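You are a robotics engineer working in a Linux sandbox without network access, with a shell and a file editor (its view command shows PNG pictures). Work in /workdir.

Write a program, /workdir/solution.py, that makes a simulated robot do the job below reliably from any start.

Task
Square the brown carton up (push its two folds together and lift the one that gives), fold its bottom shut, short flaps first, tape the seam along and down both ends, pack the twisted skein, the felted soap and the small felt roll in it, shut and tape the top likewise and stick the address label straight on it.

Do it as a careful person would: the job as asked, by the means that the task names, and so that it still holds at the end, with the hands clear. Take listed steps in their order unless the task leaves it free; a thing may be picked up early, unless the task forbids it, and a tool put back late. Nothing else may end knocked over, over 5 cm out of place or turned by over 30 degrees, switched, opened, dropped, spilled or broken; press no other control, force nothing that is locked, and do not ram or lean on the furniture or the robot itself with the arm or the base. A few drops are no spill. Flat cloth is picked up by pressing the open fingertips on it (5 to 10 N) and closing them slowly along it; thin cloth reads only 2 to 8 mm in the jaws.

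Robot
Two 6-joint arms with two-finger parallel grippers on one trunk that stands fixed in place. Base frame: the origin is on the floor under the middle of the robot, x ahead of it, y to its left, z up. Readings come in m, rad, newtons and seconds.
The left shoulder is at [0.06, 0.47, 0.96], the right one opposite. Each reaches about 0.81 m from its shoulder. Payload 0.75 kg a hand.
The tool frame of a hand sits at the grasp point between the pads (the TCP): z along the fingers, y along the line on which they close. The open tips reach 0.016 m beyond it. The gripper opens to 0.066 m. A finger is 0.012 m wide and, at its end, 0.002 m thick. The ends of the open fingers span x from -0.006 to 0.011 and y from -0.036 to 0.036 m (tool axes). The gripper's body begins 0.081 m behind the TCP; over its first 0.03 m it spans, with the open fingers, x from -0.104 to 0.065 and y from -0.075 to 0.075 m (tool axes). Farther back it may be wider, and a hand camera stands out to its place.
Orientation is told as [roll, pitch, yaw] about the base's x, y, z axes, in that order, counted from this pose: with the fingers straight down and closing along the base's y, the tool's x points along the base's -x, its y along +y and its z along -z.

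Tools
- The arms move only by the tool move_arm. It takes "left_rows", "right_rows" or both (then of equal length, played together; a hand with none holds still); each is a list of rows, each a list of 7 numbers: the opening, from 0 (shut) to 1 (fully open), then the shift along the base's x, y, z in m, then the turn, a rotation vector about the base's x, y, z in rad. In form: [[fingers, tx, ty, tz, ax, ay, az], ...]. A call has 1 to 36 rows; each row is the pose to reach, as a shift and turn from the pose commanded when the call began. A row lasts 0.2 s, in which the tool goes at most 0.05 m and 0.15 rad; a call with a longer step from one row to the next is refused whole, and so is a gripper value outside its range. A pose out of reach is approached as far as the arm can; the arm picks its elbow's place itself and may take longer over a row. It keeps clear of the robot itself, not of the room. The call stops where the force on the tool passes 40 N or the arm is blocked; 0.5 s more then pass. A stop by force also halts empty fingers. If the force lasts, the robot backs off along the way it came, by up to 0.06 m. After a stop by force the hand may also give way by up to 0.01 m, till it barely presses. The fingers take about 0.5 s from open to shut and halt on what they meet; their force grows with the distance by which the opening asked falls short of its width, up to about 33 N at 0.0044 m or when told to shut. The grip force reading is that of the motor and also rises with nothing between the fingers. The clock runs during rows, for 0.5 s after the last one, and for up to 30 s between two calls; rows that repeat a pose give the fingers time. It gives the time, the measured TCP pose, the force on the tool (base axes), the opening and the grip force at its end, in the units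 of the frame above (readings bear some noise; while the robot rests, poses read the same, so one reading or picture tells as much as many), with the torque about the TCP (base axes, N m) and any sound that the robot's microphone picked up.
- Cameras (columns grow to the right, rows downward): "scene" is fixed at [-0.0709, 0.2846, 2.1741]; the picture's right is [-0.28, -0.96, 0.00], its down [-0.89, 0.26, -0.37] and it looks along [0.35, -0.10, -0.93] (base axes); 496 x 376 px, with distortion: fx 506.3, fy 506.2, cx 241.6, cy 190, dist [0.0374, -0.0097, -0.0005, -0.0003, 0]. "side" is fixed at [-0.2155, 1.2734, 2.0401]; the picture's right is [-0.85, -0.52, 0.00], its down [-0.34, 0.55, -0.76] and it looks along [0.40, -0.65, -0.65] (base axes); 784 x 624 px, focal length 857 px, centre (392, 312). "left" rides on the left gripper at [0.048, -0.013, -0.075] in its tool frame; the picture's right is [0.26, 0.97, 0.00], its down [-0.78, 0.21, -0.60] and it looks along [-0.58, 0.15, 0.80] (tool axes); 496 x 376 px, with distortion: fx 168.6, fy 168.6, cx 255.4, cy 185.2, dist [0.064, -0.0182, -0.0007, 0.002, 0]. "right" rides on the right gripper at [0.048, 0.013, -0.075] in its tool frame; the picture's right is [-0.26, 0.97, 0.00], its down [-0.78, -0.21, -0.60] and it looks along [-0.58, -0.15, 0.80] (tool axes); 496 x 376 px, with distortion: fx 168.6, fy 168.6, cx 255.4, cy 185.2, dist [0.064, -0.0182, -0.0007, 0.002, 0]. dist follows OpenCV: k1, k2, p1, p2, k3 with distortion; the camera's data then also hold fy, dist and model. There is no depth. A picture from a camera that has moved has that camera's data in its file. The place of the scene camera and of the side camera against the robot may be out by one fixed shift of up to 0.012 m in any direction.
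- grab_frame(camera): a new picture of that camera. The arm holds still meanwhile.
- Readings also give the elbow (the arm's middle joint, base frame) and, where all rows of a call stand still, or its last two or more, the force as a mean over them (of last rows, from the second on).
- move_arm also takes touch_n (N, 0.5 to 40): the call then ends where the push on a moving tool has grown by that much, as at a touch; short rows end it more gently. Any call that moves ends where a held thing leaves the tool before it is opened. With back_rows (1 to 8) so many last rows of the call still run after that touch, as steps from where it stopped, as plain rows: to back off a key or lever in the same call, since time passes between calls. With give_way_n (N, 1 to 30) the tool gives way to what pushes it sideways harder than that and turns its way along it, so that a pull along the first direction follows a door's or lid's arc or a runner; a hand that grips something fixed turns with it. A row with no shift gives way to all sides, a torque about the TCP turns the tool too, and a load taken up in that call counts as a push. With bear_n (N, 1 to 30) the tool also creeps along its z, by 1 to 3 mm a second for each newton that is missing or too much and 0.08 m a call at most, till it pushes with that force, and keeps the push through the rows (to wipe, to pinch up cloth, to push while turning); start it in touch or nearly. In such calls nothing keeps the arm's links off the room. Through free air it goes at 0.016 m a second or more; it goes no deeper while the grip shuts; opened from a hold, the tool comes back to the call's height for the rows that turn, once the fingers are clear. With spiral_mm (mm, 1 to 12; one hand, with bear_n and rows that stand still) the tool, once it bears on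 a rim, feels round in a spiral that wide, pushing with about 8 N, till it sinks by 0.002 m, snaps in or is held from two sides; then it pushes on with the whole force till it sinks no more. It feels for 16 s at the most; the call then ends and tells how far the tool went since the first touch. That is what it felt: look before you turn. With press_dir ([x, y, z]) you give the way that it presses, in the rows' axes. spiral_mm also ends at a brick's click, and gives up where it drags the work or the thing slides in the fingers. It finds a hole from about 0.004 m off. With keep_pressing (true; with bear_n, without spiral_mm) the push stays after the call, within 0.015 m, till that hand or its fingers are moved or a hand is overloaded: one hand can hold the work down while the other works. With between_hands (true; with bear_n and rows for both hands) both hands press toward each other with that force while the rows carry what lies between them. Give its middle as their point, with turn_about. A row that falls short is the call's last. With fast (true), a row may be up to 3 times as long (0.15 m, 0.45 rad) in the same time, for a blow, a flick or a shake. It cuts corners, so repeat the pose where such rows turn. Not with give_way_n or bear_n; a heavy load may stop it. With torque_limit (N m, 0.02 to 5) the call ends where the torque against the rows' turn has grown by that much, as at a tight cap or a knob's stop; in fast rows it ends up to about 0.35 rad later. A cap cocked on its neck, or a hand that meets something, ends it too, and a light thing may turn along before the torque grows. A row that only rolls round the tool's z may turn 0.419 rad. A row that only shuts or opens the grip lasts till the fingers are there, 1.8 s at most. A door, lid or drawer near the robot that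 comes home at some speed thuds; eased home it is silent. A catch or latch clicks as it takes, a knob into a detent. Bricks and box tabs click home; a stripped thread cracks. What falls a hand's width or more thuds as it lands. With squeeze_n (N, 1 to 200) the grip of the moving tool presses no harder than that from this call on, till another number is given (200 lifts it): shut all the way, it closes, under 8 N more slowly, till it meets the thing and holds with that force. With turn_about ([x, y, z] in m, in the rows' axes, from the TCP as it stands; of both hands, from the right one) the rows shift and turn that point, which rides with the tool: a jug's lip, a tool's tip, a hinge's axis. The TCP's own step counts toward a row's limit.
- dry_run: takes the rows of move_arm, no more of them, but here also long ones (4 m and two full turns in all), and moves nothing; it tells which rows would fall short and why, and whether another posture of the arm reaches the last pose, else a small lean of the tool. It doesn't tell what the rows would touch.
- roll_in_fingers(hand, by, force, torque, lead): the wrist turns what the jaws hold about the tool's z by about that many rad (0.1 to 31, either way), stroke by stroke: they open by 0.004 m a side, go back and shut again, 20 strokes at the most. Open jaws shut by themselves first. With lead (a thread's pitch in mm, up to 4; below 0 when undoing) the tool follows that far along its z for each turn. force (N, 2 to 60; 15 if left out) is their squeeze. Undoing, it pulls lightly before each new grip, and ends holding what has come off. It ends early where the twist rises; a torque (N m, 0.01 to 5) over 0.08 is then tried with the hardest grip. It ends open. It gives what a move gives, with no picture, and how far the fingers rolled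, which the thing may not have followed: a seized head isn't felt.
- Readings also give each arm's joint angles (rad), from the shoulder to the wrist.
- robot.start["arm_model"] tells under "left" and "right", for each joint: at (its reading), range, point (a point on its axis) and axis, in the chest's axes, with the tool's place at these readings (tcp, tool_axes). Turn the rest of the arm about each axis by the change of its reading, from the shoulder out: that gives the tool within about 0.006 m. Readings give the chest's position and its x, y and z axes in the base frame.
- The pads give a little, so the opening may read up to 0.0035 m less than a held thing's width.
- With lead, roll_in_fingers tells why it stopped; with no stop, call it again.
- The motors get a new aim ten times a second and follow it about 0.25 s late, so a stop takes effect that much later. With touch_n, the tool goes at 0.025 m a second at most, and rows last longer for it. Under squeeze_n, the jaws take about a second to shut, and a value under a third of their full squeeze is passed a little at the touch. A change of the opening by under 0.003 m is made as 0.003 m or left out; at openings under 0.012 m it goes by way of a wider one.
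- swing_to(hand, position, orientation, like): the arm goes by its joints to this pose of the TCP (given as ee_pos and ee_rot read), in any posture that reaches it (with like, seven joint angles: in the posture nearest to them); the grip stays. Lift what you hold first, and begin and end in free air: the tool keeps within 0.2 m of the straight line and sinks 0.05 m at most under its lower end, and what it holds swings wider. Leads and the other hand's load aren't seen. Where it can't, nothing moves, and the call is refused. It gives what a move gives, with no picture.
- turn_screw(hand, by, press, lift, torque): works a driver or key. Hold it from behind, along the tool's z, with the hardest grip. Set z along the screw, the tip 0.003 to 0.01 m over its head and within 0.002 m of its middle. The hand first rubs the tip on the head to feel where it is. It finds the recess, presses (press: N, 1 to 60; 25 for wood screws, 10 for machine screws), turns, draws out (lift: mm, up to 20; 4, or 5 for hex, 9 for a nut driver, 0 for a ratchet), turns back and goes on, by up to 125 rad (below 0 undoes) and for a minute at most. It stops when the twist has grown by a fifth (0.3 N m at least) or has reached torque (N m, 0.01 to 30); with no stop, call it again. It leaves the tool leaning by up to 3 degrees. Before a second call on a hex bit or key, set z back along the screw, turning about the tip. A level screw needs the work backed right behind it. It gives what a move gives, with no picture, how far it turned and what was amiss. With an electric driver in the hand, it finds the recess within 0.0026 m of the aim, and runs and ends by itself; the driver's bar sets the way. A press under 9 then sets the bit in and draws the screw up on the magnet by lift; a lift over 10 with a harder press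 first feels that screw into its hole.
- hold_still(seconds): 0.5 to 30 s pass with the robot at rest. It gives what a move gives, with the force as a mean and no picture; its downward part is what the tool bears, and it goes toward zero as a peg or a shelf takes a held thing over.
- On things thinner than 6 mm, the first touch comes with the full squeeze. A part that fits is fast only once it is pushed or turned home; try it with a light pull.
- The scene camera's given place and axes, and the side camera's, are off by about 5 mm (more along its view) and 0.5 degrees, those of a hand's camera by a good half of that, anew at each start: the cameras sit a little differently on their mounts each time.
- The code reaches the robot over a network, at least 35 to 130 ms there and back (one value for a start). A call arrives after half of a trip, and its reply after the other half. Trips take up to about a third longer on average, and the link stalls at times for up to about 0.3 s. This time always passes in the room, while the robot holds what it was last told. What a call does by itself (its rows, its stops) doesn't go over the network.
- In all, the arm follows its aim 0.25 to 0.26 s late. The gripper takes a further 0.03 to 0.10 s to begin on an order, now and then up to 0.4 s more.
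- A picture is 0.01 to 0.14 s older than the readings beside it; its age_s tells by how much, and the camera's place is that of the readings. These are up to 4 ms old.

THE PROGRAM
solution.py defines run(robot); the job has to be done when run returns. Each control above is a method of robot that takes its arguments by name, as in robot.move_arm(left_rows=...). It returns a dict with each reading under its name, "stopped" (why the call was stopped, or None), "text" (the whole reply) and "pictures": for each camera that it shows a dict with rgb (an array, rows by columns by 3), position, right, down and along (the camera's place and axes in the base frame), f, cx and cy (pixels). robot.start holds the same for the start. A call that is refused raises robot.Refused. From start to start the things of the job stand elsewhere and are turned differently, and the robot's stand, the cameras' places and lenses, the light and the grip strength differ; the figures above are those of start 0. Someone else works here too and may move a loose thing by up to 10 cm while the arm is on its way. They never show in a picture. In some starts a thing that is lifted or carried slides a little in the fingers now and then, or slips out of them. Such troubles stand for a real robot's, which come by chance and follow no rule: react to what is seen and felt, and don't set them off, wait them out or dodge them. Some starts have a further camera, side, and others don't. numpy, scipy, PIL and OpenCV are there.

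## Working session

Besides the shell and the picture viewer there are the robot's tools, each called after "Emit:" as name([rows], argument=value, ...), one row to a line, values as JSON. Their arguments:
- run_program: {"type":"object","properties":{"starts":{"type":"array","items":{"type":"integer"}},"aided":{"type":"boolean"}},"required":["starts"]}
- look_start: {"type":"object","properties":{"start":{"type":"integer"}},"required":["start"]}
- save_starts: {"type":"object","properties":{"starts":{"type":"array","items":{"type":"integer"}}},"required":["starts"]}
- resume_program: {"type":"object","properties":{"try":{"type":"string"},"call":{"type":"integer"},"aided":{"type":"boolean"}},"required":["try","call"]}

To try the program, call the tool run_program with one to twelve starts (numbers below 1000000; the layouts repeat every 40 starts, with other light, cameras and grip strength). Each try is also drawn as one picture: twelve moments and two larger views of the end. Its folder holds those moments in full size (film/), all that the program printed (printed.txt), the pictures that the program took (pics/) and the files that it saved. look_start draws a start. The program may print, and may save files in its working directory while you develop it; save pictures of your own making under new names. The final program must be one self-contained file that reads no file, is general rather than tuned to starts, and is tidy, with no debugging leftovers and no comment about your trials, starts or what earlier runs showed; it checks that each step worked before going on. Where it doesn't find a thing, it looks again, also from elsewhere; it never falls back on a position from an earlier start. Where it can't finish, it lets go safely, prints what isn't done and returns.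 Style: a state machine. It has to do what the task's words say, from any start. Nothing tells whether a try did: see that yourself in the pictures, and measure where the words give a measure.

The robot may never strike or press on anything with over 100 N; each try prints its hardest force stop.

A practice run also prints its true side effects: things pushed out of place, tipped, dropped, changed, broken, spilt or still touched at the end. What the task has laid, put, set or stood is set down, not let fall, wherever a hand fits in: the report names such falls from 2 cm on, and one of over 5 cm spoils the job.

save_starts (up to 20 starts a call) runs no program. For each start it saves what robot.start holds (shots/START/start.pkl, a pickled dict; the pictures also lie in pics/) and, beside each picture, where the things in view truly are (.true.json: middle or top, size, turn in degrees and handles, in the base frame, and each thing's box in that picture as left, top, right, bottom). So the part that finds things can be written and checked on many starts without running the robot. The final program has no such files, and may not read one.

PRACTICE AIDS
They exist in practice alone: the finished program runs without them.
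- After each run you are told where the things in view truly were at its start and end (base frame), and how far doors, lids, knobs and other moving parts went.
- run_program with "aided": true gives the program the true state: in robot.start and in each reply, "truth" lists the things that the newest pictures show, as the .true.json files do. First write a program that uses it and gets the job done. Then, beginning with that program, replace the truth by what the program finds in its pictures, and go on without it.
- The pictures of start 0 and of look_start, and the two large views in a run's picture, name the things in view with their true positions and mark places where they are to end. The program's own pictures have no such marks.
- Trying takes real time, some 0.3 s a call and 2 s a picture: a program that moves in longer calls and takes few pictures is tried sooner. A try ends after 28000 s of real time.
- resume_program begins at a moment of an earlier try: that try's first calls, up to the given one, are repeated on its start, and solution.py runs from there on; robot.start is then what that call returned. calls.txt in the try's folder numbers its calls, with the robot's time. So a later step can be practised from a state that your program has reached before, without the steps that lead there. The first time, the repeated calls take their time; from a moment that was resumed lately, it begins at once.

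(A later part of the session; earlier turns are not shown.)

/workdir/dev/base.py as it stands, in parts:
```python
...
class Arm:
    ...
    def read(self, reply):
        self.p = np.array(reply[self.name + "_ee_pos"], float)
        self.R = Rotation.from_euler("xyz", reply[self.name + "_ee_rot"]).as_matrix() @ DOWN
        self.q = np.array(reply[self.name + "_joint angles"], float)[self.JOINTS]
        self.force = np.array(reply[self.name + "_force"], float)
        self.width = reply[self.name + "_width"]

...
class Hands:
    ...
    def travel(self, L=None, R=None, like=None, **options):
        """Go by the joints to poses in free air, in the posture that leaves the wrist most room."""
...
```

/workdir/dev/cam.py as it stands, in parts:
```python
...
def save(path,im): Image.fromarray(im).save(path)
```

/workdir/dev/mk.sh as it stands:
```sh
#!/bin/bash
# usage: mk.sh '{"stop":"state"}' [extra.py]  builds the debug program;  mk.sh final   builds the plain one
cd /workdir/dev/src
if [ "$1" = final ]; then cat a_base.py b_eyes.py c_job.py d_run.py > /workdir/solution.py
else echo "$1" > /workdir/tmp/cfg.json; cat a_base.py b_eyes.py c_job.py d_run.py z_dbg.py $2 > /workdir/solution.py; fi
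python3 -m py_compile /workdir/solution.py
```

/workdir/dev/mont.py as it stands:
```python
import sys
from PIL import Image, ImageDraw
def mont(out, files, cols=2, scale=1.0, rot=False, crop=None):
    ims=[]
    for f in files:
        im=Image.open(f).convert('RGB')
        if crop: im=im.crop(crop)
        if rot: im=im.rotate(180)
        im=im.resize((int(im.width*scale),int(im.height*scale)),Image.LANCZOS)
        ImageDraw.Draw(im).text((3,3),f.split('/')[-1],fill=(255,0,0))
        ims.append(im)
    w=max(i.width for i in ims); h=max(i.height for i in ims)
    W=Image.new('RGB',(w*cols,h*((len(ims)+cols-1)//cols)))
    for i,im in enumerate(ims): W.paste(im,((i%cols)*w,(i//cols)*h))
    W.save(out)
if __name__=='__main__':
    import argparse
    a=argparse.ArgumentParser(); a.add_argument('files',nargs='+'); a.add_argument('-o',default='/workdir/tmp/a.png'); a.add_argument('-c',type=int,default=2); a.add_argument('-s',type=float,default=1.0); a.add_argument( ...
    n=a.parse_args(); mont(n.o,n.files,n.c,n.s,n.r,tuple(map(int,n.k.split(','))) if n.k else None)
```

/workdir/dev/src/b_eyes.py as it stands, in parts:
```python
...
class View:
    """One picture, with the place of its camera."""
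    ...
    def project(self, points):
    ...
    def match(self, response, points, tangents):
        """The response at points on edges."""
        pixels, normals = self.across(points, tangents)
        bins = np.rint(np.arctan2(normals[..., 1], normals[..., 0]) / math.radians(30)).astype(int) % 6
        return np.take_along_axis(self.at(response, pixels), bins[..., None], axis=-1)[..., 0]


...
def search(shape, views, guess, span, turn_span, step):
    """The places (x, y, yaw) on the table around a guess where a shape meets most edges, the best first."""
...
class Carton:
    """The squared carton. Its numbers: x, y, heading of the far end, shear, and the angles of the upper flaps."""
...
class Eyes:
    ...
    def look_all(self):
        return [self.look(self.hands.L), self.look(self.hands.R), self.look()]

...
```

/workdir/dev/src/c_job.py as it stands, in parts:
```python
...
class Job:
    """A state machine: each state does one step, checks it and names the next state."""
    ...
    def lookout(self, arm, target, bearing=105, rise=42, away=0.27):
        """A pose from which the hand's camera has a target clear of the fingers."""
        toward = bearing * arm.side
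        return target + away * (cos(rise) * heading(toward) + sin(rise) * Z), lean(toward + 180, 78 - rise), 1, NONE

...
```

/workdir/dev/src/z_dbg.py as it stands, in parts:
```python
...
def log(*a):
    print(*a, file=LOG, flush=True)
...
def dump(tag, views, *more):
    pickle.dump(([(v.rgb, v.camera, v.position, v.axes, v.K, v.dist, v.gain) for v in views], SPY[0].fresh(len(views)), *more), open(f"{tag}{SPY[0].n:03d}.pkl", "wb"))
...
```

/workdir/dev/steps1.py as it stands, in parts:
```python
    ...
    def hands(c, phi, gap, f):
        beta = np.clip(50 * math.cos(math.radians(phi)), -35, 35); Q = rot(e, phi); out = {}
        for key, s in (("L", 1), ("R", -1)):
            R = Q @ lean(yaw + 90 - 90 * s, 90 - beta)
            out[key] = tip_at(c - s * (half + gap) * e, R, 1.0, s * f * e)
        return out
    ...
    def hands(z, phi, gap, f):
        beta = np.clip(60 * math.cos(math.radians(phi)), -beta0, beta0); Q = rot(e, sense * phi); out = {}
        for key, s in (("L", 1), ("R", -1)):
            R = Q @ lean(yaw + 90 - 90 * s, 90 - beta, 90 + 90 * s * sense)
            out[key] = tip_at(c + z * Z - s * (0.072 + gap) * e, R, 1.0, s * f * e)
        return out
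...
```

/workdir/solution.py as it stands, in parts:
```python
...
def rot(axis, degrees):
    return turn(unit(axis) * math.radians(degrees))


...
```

View /workdir/runs/096_start1/film.png

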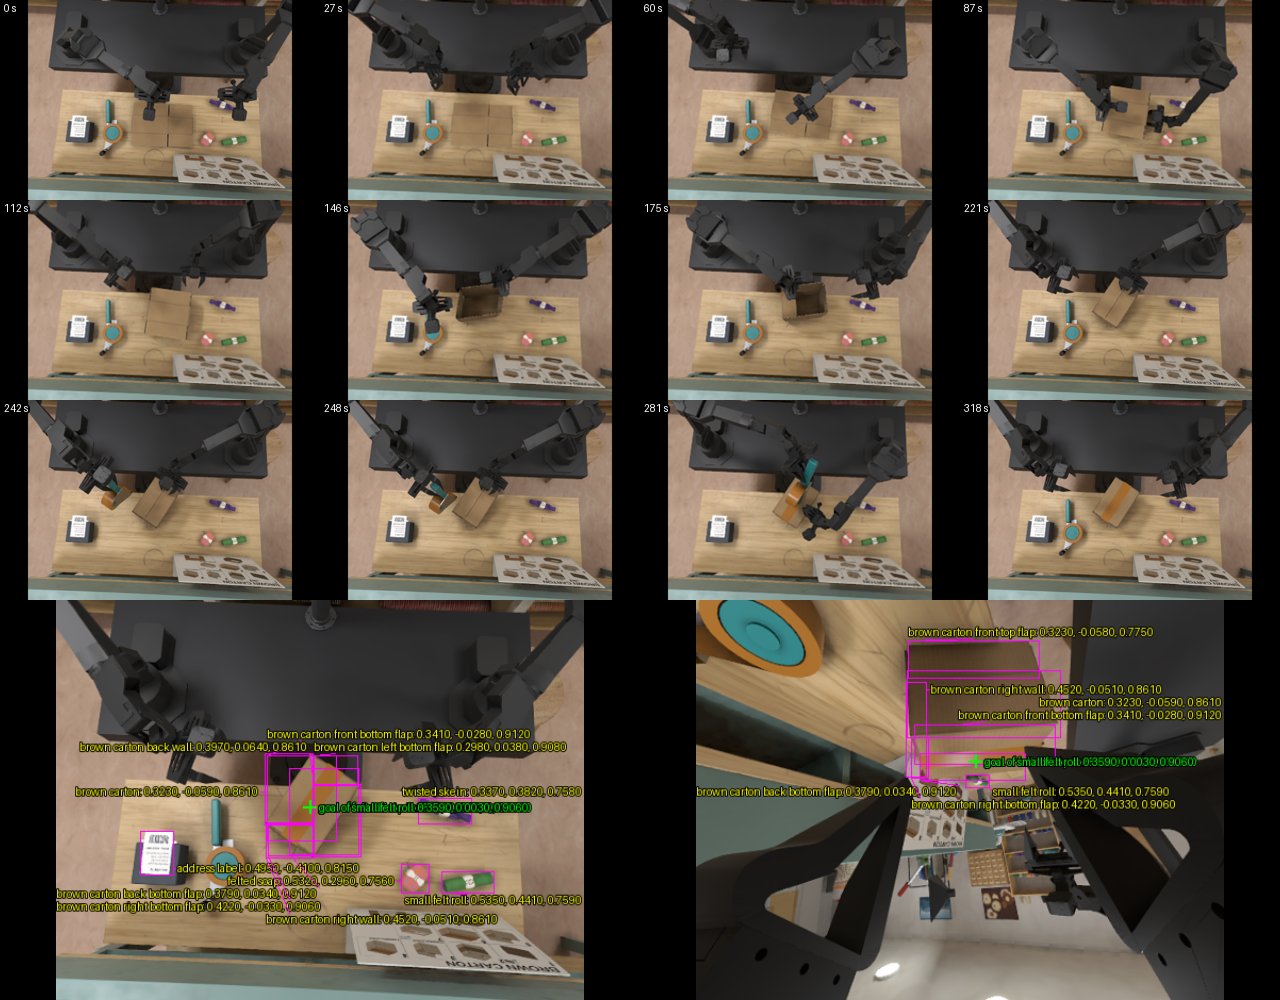

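```bash
cd /workdir; ls runs/096_start1 | head -30 | tr '\n' ' '; echo; grep -l "left the tool" runs/*/log.txt | wc -l; grep -h "left the tool" runs/*/log.txt | cut -c1-110 | sed 's/STOP [0-9]*//; s/row [0-9]*//; s/of [0-9]*//' | sort | uniq -c | sort -rn | head -5
python3 - <<'E'
import glob,re
for f in sorted(glob.glob('runs/*/log.txt')):
    prev=None; st=None; touched=False
    for l in open(f):
        if l.startswith('=='): st=l.split()[1]
        m=re.match(r'\s+flat .*\(\[([-\d., ]+)\], ([-\d.]+)',l)
        if re.search(r' (make_room|square|flatten):',l): touched=True
        if m:
            c=[float(x) for x in m.group(1).split(',')]
            if prev and not touched and abs(c[0]-prev[0])+abs(c[1]-prev[1])>0.012: print(f,st,prev,c)
            prev=c; touched=False
E
ls runs | sed 's/.*_start//' | sort -n | uniq | tr '\n' ' '
```

```text
calls.txt film film.png fit183.pkl log.txt pics printed.txt solution.py spot132.pkl state129.key state129.pkl state136.key state136.pkl state144.key state144.pkl state145.key state145.pkl state174.key state174.pkl state183.key state183.pkl 
13
     13    in  (right hand): the held thing left the tool; the commanded pose is now the
      1    square:1126 stopped in  (right hand): the held thing left the tool; the commanded pose is now t
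      1    in  (right hand): the held thing left the tool; the commanded pose is now th
runs/062_start0/log.txt make_room [0.445, 0.221, 0.742] [0.46, 0.21, 0.742]
runs/062_start0/log.txt make_room [0.46, 0.21, 0.742] [0.45, 0.207, 0.742]
0 1 2 3 4 5 6 10 18 21 22 26 39 
```

```bash
cd /workdir; tail -12 runs/094_start3/log.txt | cut -c1-330; grep -h "flip" runs/09[4-6]*/log.txt | wc -l; grep -n "fit " runs/094_start3/log.txt | cut -c1-150 | tail -14
```

```text
 [334 656s take_gun:1418] r [ 0.409 -0.268  0.757] e[0 0 1] r0 F[-3 -2  4] w0.0658
 [335 658s jaws:379] r [ 0.411 -0.267  0.757] e[2 1 1] r1 F[0 0 3] w0.0216
 [336 660s take_gun:1424] r [ 0.408 -0.27   0.883] e[-1 -1 -2] r1 F[ 2  0 -9] w0.0216
== tape 336
  held 36 roller [0.153 0.036 0.115] q0.79
  choose right [] [ 0.6  0.4  1.2  0.6  0.8 -0.8] 0.59
 [338 661s travel:492] r [ 0.408 -0.27   0.883] e[-1 -1 -2] r1 F[ 2  0 -9] w0.0216
           ~~~~~~~~~~~~^^
Refused: it found no way there; nothing moved

5
76:  fit 89 bottom up 0.366 0.032 -78 sh-1 q0.90 -3,1,-0@94/93 -2,1,-0@0/-2 -2,1,-0@0/1 -2,0,-0@-1/-0 1s
87:  fit 100 bottom up 0.365 0.015 -28 sh-2 q0.83 -0,0,-0@92/93 -1,1,-0@-1/-1 -1,0,-0@-1/1 -1,0,-0@-0/0 1s
94:  fit 109 bottom up 0.366 0.013 -29 sh-4 q0.80 -2,2,-0@104/93 -1,0,-0@-2/-1 -3,-1,-0@103/103 -3,1,-0@-1/-0 1s
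105:  fit 119 bottom up 0.363 0.006 -28 sh-4 q0.85 -0,-0,-0@90/93 2,-1,-0@94/90 -1,1,-0@90/90 -3,1,-0@93/90 1s
167:  fit 167 bottom up 0.361 0.010 -28 sh-2 q0.79 -3,1,-0@90/93 -2,1,-0@80/90 -3,2,-0@90/90 -3,2,-0@80/90 1s
181:  fit 180 on end 0.357 0.053 -0 sh-0 q0.80 -6,5,1@3/0 -5,1,0@3/1 -6,-4,0@-0/0 -5,1,1@0/0 1s
195:  fit 193 upright 0.356 0.043 10 sh2 q0.85 -4,1,-0@1/0 -3,1,-0@0/1 -3,0,-0@-2/0 -4,0,-0@1/0 1s
205:  fit 202 upright 0.347 0.043 10 sh2 q0.89 -2,2,-0@2/0 -3,1,-0@-39/-37 -2,-1,-0@-2/0 -3,0,-0@-39/-37 1s
273:  fit 270 upright 0.346 0.047 9 sh2 q0.87 -3,1,-0@1/0 -2,1,-0@-5/-4 -3,0,-0@-3/0 -4,1,-0@-9/-8 1s
284:  fit 281 upright 0.357 0.014 -80 sh3 q0.84 -2,1,-2@2/0 -4,2,-1@-4/-4 -4,0,-0@12/-0 -3,-0,-1@-1/-1 1s
298:  fit 296 upright 0.374 0.016 -84 sh2 q0.91 -3,1,-0@103/102 -2,1,-0@-3/-4 -3,2,-0@-0/1 -2,1,-0@-9/-8 1s
309:  fit 307 upright 0.389 0.016 -30 sh3 q0.86 -3,-0,-0@102/102 -1,1,-0@-6/-4 -1,3,-0@-2/1 -2,0,-0@-1/-0 1s
316:  fit 316 upright 0.387 0.014 -29 sh2 q0.80 -4,-1,-0@106/102 -3,-1,-0@-7/-5 -4,-0,-0@103/103 -5,-1,-0@-8/-8 1s
329:  fit 328 upright 0.389 0.017 -29 sh0 q0.86 -3,-1,-0@90/102 -0,-1,-0@94/90 -3,-0,-0@90/93 -6,1,-0@90/91 1s
```

```bash
cd /workdir; cat > dev/src/x1.py <<'E'
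def tip_over(self):
    c = self.carton
    for bl, br, rise, away in ((120, 60, 35, 0.27), (135, 70, 30, 0.25), (120, 75, 42, 0.27)):
        self.hands.travel({self.L: self.lookout(self.L, c.middle, bl, rise, away), self.R: self.lookout(self.R, c.middle, br, rise, away)})
        dump("tape", self.eyes.look_all(), c.pose, c.numbers)
    return "done"
Job.tip_over = Job.take_label = tip_over
E
dev/mk.sh '{"max":6}' x1.py; cat dev/off.py
```

```text
import sys, pickle, time, glob
sys.path.insert(0, '/workdir/dev')
exec(open('/workdir/dev/src/a_base.py').read()); exec(open('/workdir/dev/src/b_eyes.py').read())
import lay
from PIL import Image
np.set_printoptions(precision=1, suppress=True, linewidth=200)
class Fake:
    def __init__(self, start): self.start = start
def survey(s):
    start, log = pickle.load(open(f'/workdir/runs/060_start{s}/survey.pkl', 'rb'))
    h = Hands(Fake(start)); e = Eyes(h); views = []
    for cam, r in log:
        a = {'left': h.L, 'right': h.R}.get(cam)
        if a:
            a.read(start); p0, R0, _ = a.raw; c0 = start['pictures'][cam]; c = r['pictures'][cam]
            A = lambda c: np.column_stack([c[k] for k in ("right", "down", "along")])
            R = Rotation.from_matrix(A(c) @ A(c0).T @ R0).as_matrix(); p = c['position'] - R @ R0.T @ (c0['position'] - p0)
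            a.raw = p, R, max(a.postures(p, R)[0], key=lambda q: q[4])
        views.append(View(r['pictures'][cam], cam, {'left': h.L, 'right': h.R}.get(cam)))
    truth = {t['name']: t for _, r in log for t in r['truth']}
    return h, e, views, {**lay.things(s), **truth}
def calibrated(s):
    h, e, views, T = survey(s)
    h.L.offset, h.L.shift, h.R.offset, h.R.shift, e.mounts = pickle.load(open(f'/workdir/tmp/cal{s}.pkl', 'rb'))
    for v in views: v.place(e.mounts[v.camera])
    e.balance(views, (*T['brown carton']['centre'][:2], T['brown carton']['yaw']))
    return h, e, views, T
```

Emit:
resume_program(try="092_start0", call=377, aided=true)

```text
start 0: the program ran to its end; ended at 705 s after 12 calls; force stops 0; side effects: none; picture: runs/097_start0/film.png
truly, at the start (base frame, m): brown carton middle [0.495, 0.122, 0.742], turned -85.0 degrees; twisted skein middle [0.518, 0.536, 0.758], turned 175.0 degrees; brown carton inside top [0.451, 0.119, 0.813], turned -85.0 degrees; felted soap middle [0.387, 0.399, 0.756], turned 102.0 degrees; small felt roll middle [0.474, 0.335, 0.759], turned -74.0 degrees; address label middle [0.499, -0.385, 0.815], turned -81.0 degrees; leaflet middle [0.709, 0.42, 0.887], turned -88.0 degrees; brown carton left bottom flap middle [0.41, 0.15, 0.748], turned to 0.0 degrees (shut 90.0, open 0.0); brown carton left wall middle [0.492, 0.157, 0.748], turned to 2.0 degrees (shut 90.0, open 0.0); brown carton back bottom flap middle [0.421, -0.024, 0.751], turned to 0.0 degrees (shut 90.0, open 0.0); brown carton left top flap middle [0.574, 0.164, 0.748], turned to 0.0 degrees (shut 90.0, open 0.0); brown carton front bottom flap middle [0.409, 0.115, 0.742], turned to 0.0 degrees (shut 90.0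, open 0.0); brown carton front top flap middle [0.581, 0.13, 0.742], turned to 0.0 degrees (shut 90.0, open 0.0); brown carton back wall middle [0.507, -0.017, 0.751], turned to 178.0 degrees (shut 90.0, open 0.0); teal tape gun middle [0.531, -0.195, 0.769], turned -3.0 degrees; brown carton back top flap middle [0.593, -0.01, 0.751], turned to 0.0 degrees (shut 90.0, open 0.0)
truly, at the end (base frame, m): brown carton middle [0.389, -0.053, 0.792], turned 152.0 degrees; address label middle [0.499, -0.385, 0.815], turned -81.0 degrees; brown carton right top flap middle [0.358, 0.047, 0.839], turned to 90.0 degrees (shut 90.0, open 0.0); brown carton left top flap middle [0.482, -0.023, 0.836], turned to 94.3 degrees (shut 90.0, open 0.0); brown carton front top flap middle [0.406, -0.022, 0.843], turned to 90.3 degrees (shut 90.0, open 0.0); teal tape gun middle [0.531, -0.19, 0.769], turned -4.0 degrees; brown carton right wall middle [0.326, 0.062, 0.792], turned to 87.2 degrees (shut 90.0, open 0.0); brown carton back top flap middle [0.434, 0.045, 0.843], turned to 90.3 degrees (shut 90.0, open 0.0); brown carton left wall middle [0.514, -0.038, 0.792], turned to 87.2 degrees (shut 90.0, open 0.0); brown carton back wall middle [0.451, 0.077, 0.792], turned to 92.8 degrees (shut 90.0, open 0.0); label feeder middle [0.525, -0.38, 0.777], turned -81.0 degrees
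truly, parts that move: brown carton left bottom flap turns from 90 (shut) to 0 (open) degrees: 0 at the start, 0 to 89.7 on the way, 89.7 at the end; brown carton left wall turns from 90 (shut) to 0 (open) degrees: 2 at the start, 2 to 87.2 on the way, 87.2 at the end; brown carton back bottom flap turns from 90 (shut) to 0 (open) degrees: 0 at the start, 0 to 90 on the way, 90 at the end; brown carton left top flap turns from 90 (shut) to 0 (open) degrees: 0 at the start, 0 to 94.3 on the way, 94.3 at the end; brown carton front bottom flap turns from 90 (shut) to 0 (open) degrees: 0 at the start, 0 to 0 on the way, 0 at the end; brown carton front top flap turns from 90 (shut) to 0 (open) degrees: 0 at the start, 0 to 90.4 on the way, 90.3 at the end; brown carton back wall turns from 90 (shut) to 0 (open) degrees: 178 at the start, 92.8 to 178 on the way, 92.8 at the end; brown carton back top flap turns from 90 (shut) to 0 (open) degrees: 0 at the start, 0 to 90.4 on the way, 90.3 at the end
resumed 092_start0/state377.key take_label 0.002
take_label@377 -> done
```

```bash
cd /workdir; ls runs/097_start0/pics/*.png | tr '\n' ' '; python3 dev/mont.py -r -s 1 -c 3 $(ls runs/097_start0/pics/*.png | tail -9)
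```

```text
runs/097_start0/pics/436_scene.png runs/097_start0/pics/438_left.png runs/097_start0/pics/439_right.png runs/097_start0/pics/440_scene.png runs/097_start0/pics/442_left.png runs/097_start0/pics/443_right.png runs/097_start0/pics/444_scene.png runs/097_start0/pics/446_left.png runs/097_start0/pics/447_right.png runs/097_start0/pics/448_scene.png 
```

View /workdir/tmp/a.png

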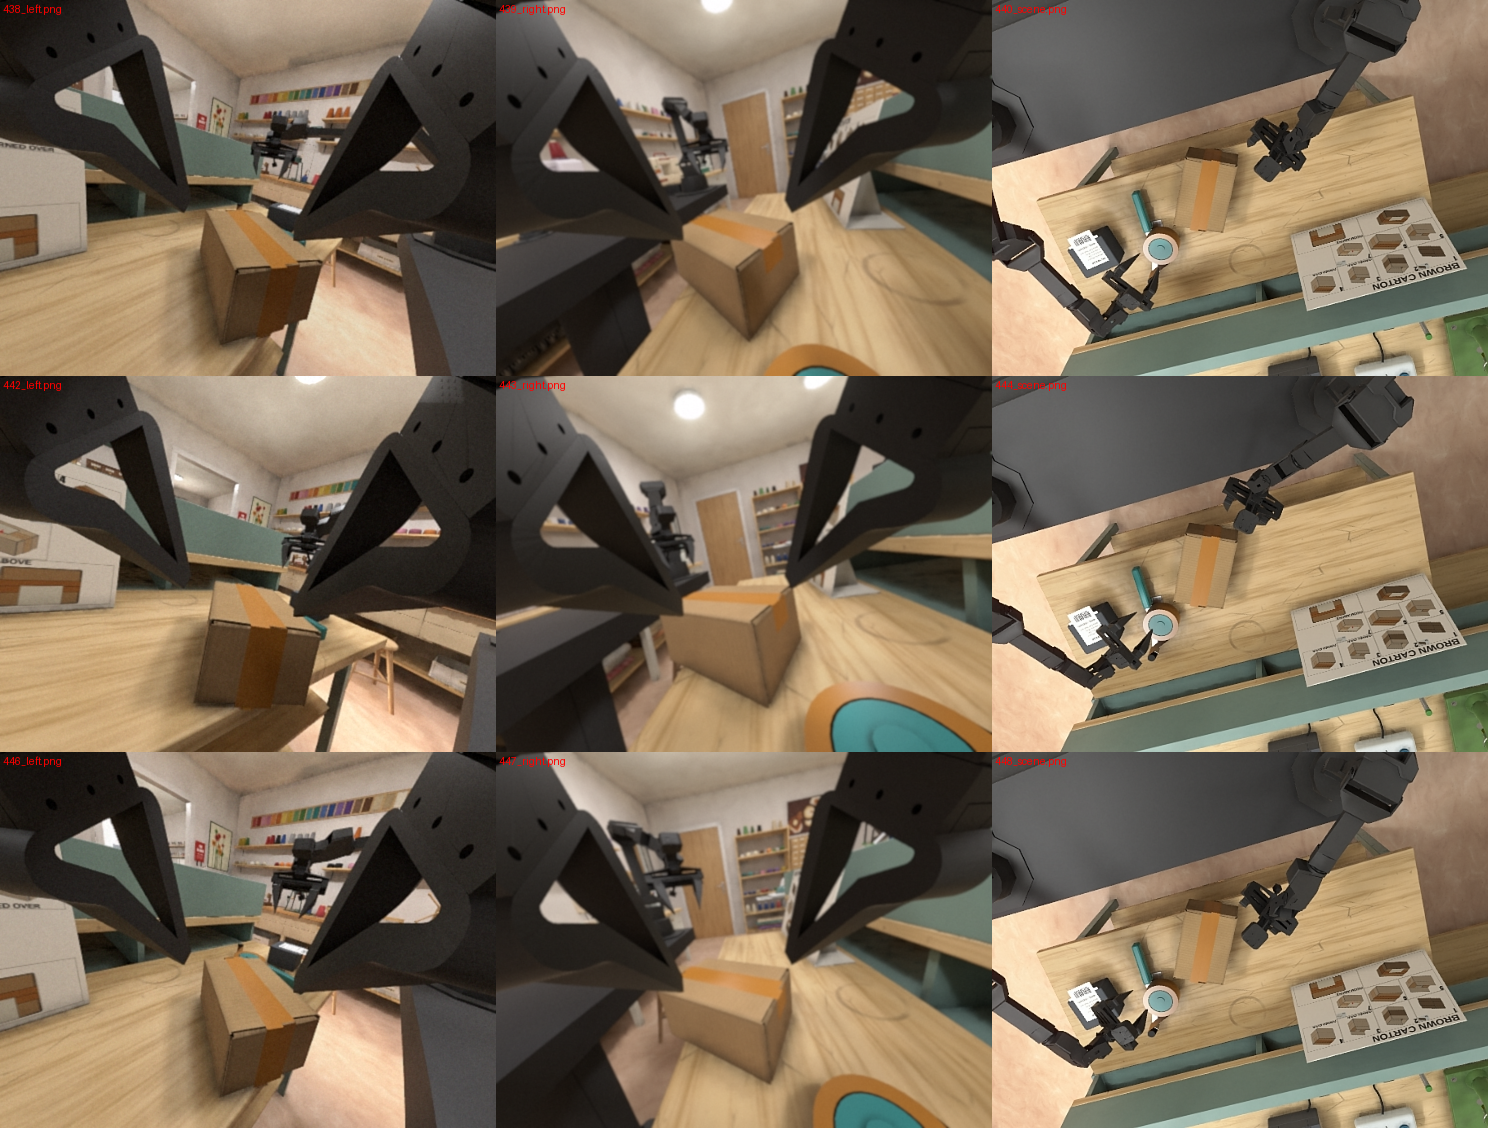

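```bash
cd /workdir; cat > dev/faces.py <<'E'
"""usage: faces.py dump.pkl ... : rectified far wall, top, near wall per view"""
exec(open('/workdir/dev/off.py').read())
def load(f):
    vs, T, *more = pickle.load(open(f, 'rb')); views = []
    for rgb, cam, pos, axes, K, dist, gain in vs:
        v = View(dict(rgb=rgb, position=pos, right=axes[:, 0], down=axes[:, 1], along=axes[:, 2], f=K[0, 0], fy=K[1, 1], cx=K[0, 2], cy=K[1, 2], dist=dist), cam, None, gain); views.append(v)
    return views, T, more
def unfolded(c, v):
    s = np.arange(-0.21, 0.21, 0.001); y = np.arange(-0.08, 0.08, 0.001)
    P = np.stack(np.broadcast_arrays(np.clip(s, -0.109, 0.109)[None], -y[:, None], -np.maximum(np.abs(s) - 0.109, 0)[None]), -1) @ rot(Z, c.yaw).T + c.top
    px = v.project(P).astype(np.float32); im = cv2.remap(v.rgb, px[..., 0], px[..., 1], cv2.INTER_LINEAR)
    loc = (v.position - c.top) @ rot(Z, c.yaw)
    if loc[0] < 0.115: im[:, s > 0.109] = 0
    if loc[0] > -0.115: im[:, s < -0.109] = 0
    for t in (-0.159, -0.139, 0.139, 0.159): im[:6, np.abs(s - t) < 0.0006] = 255
    return im
if __name__ == "__main__":
    rows = []
    for f in sys.argv[1:]:
        views, T, more = load(f); c = Carton(more[0], 0, 0, 0); c.numbers = more[-1]
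        rows.append(np.hstack([unfolded(c, v) for v in views]))
    Image.fromarray(np.vstack(rows)).save('/workdir/tmp/a.png')
E
python3 dev/faces.py runs/097_start0/tape*.pkl runs/096_start1/fit183.pkl runs/094_start3/fit167.pkl
```

```text
(no output)
```

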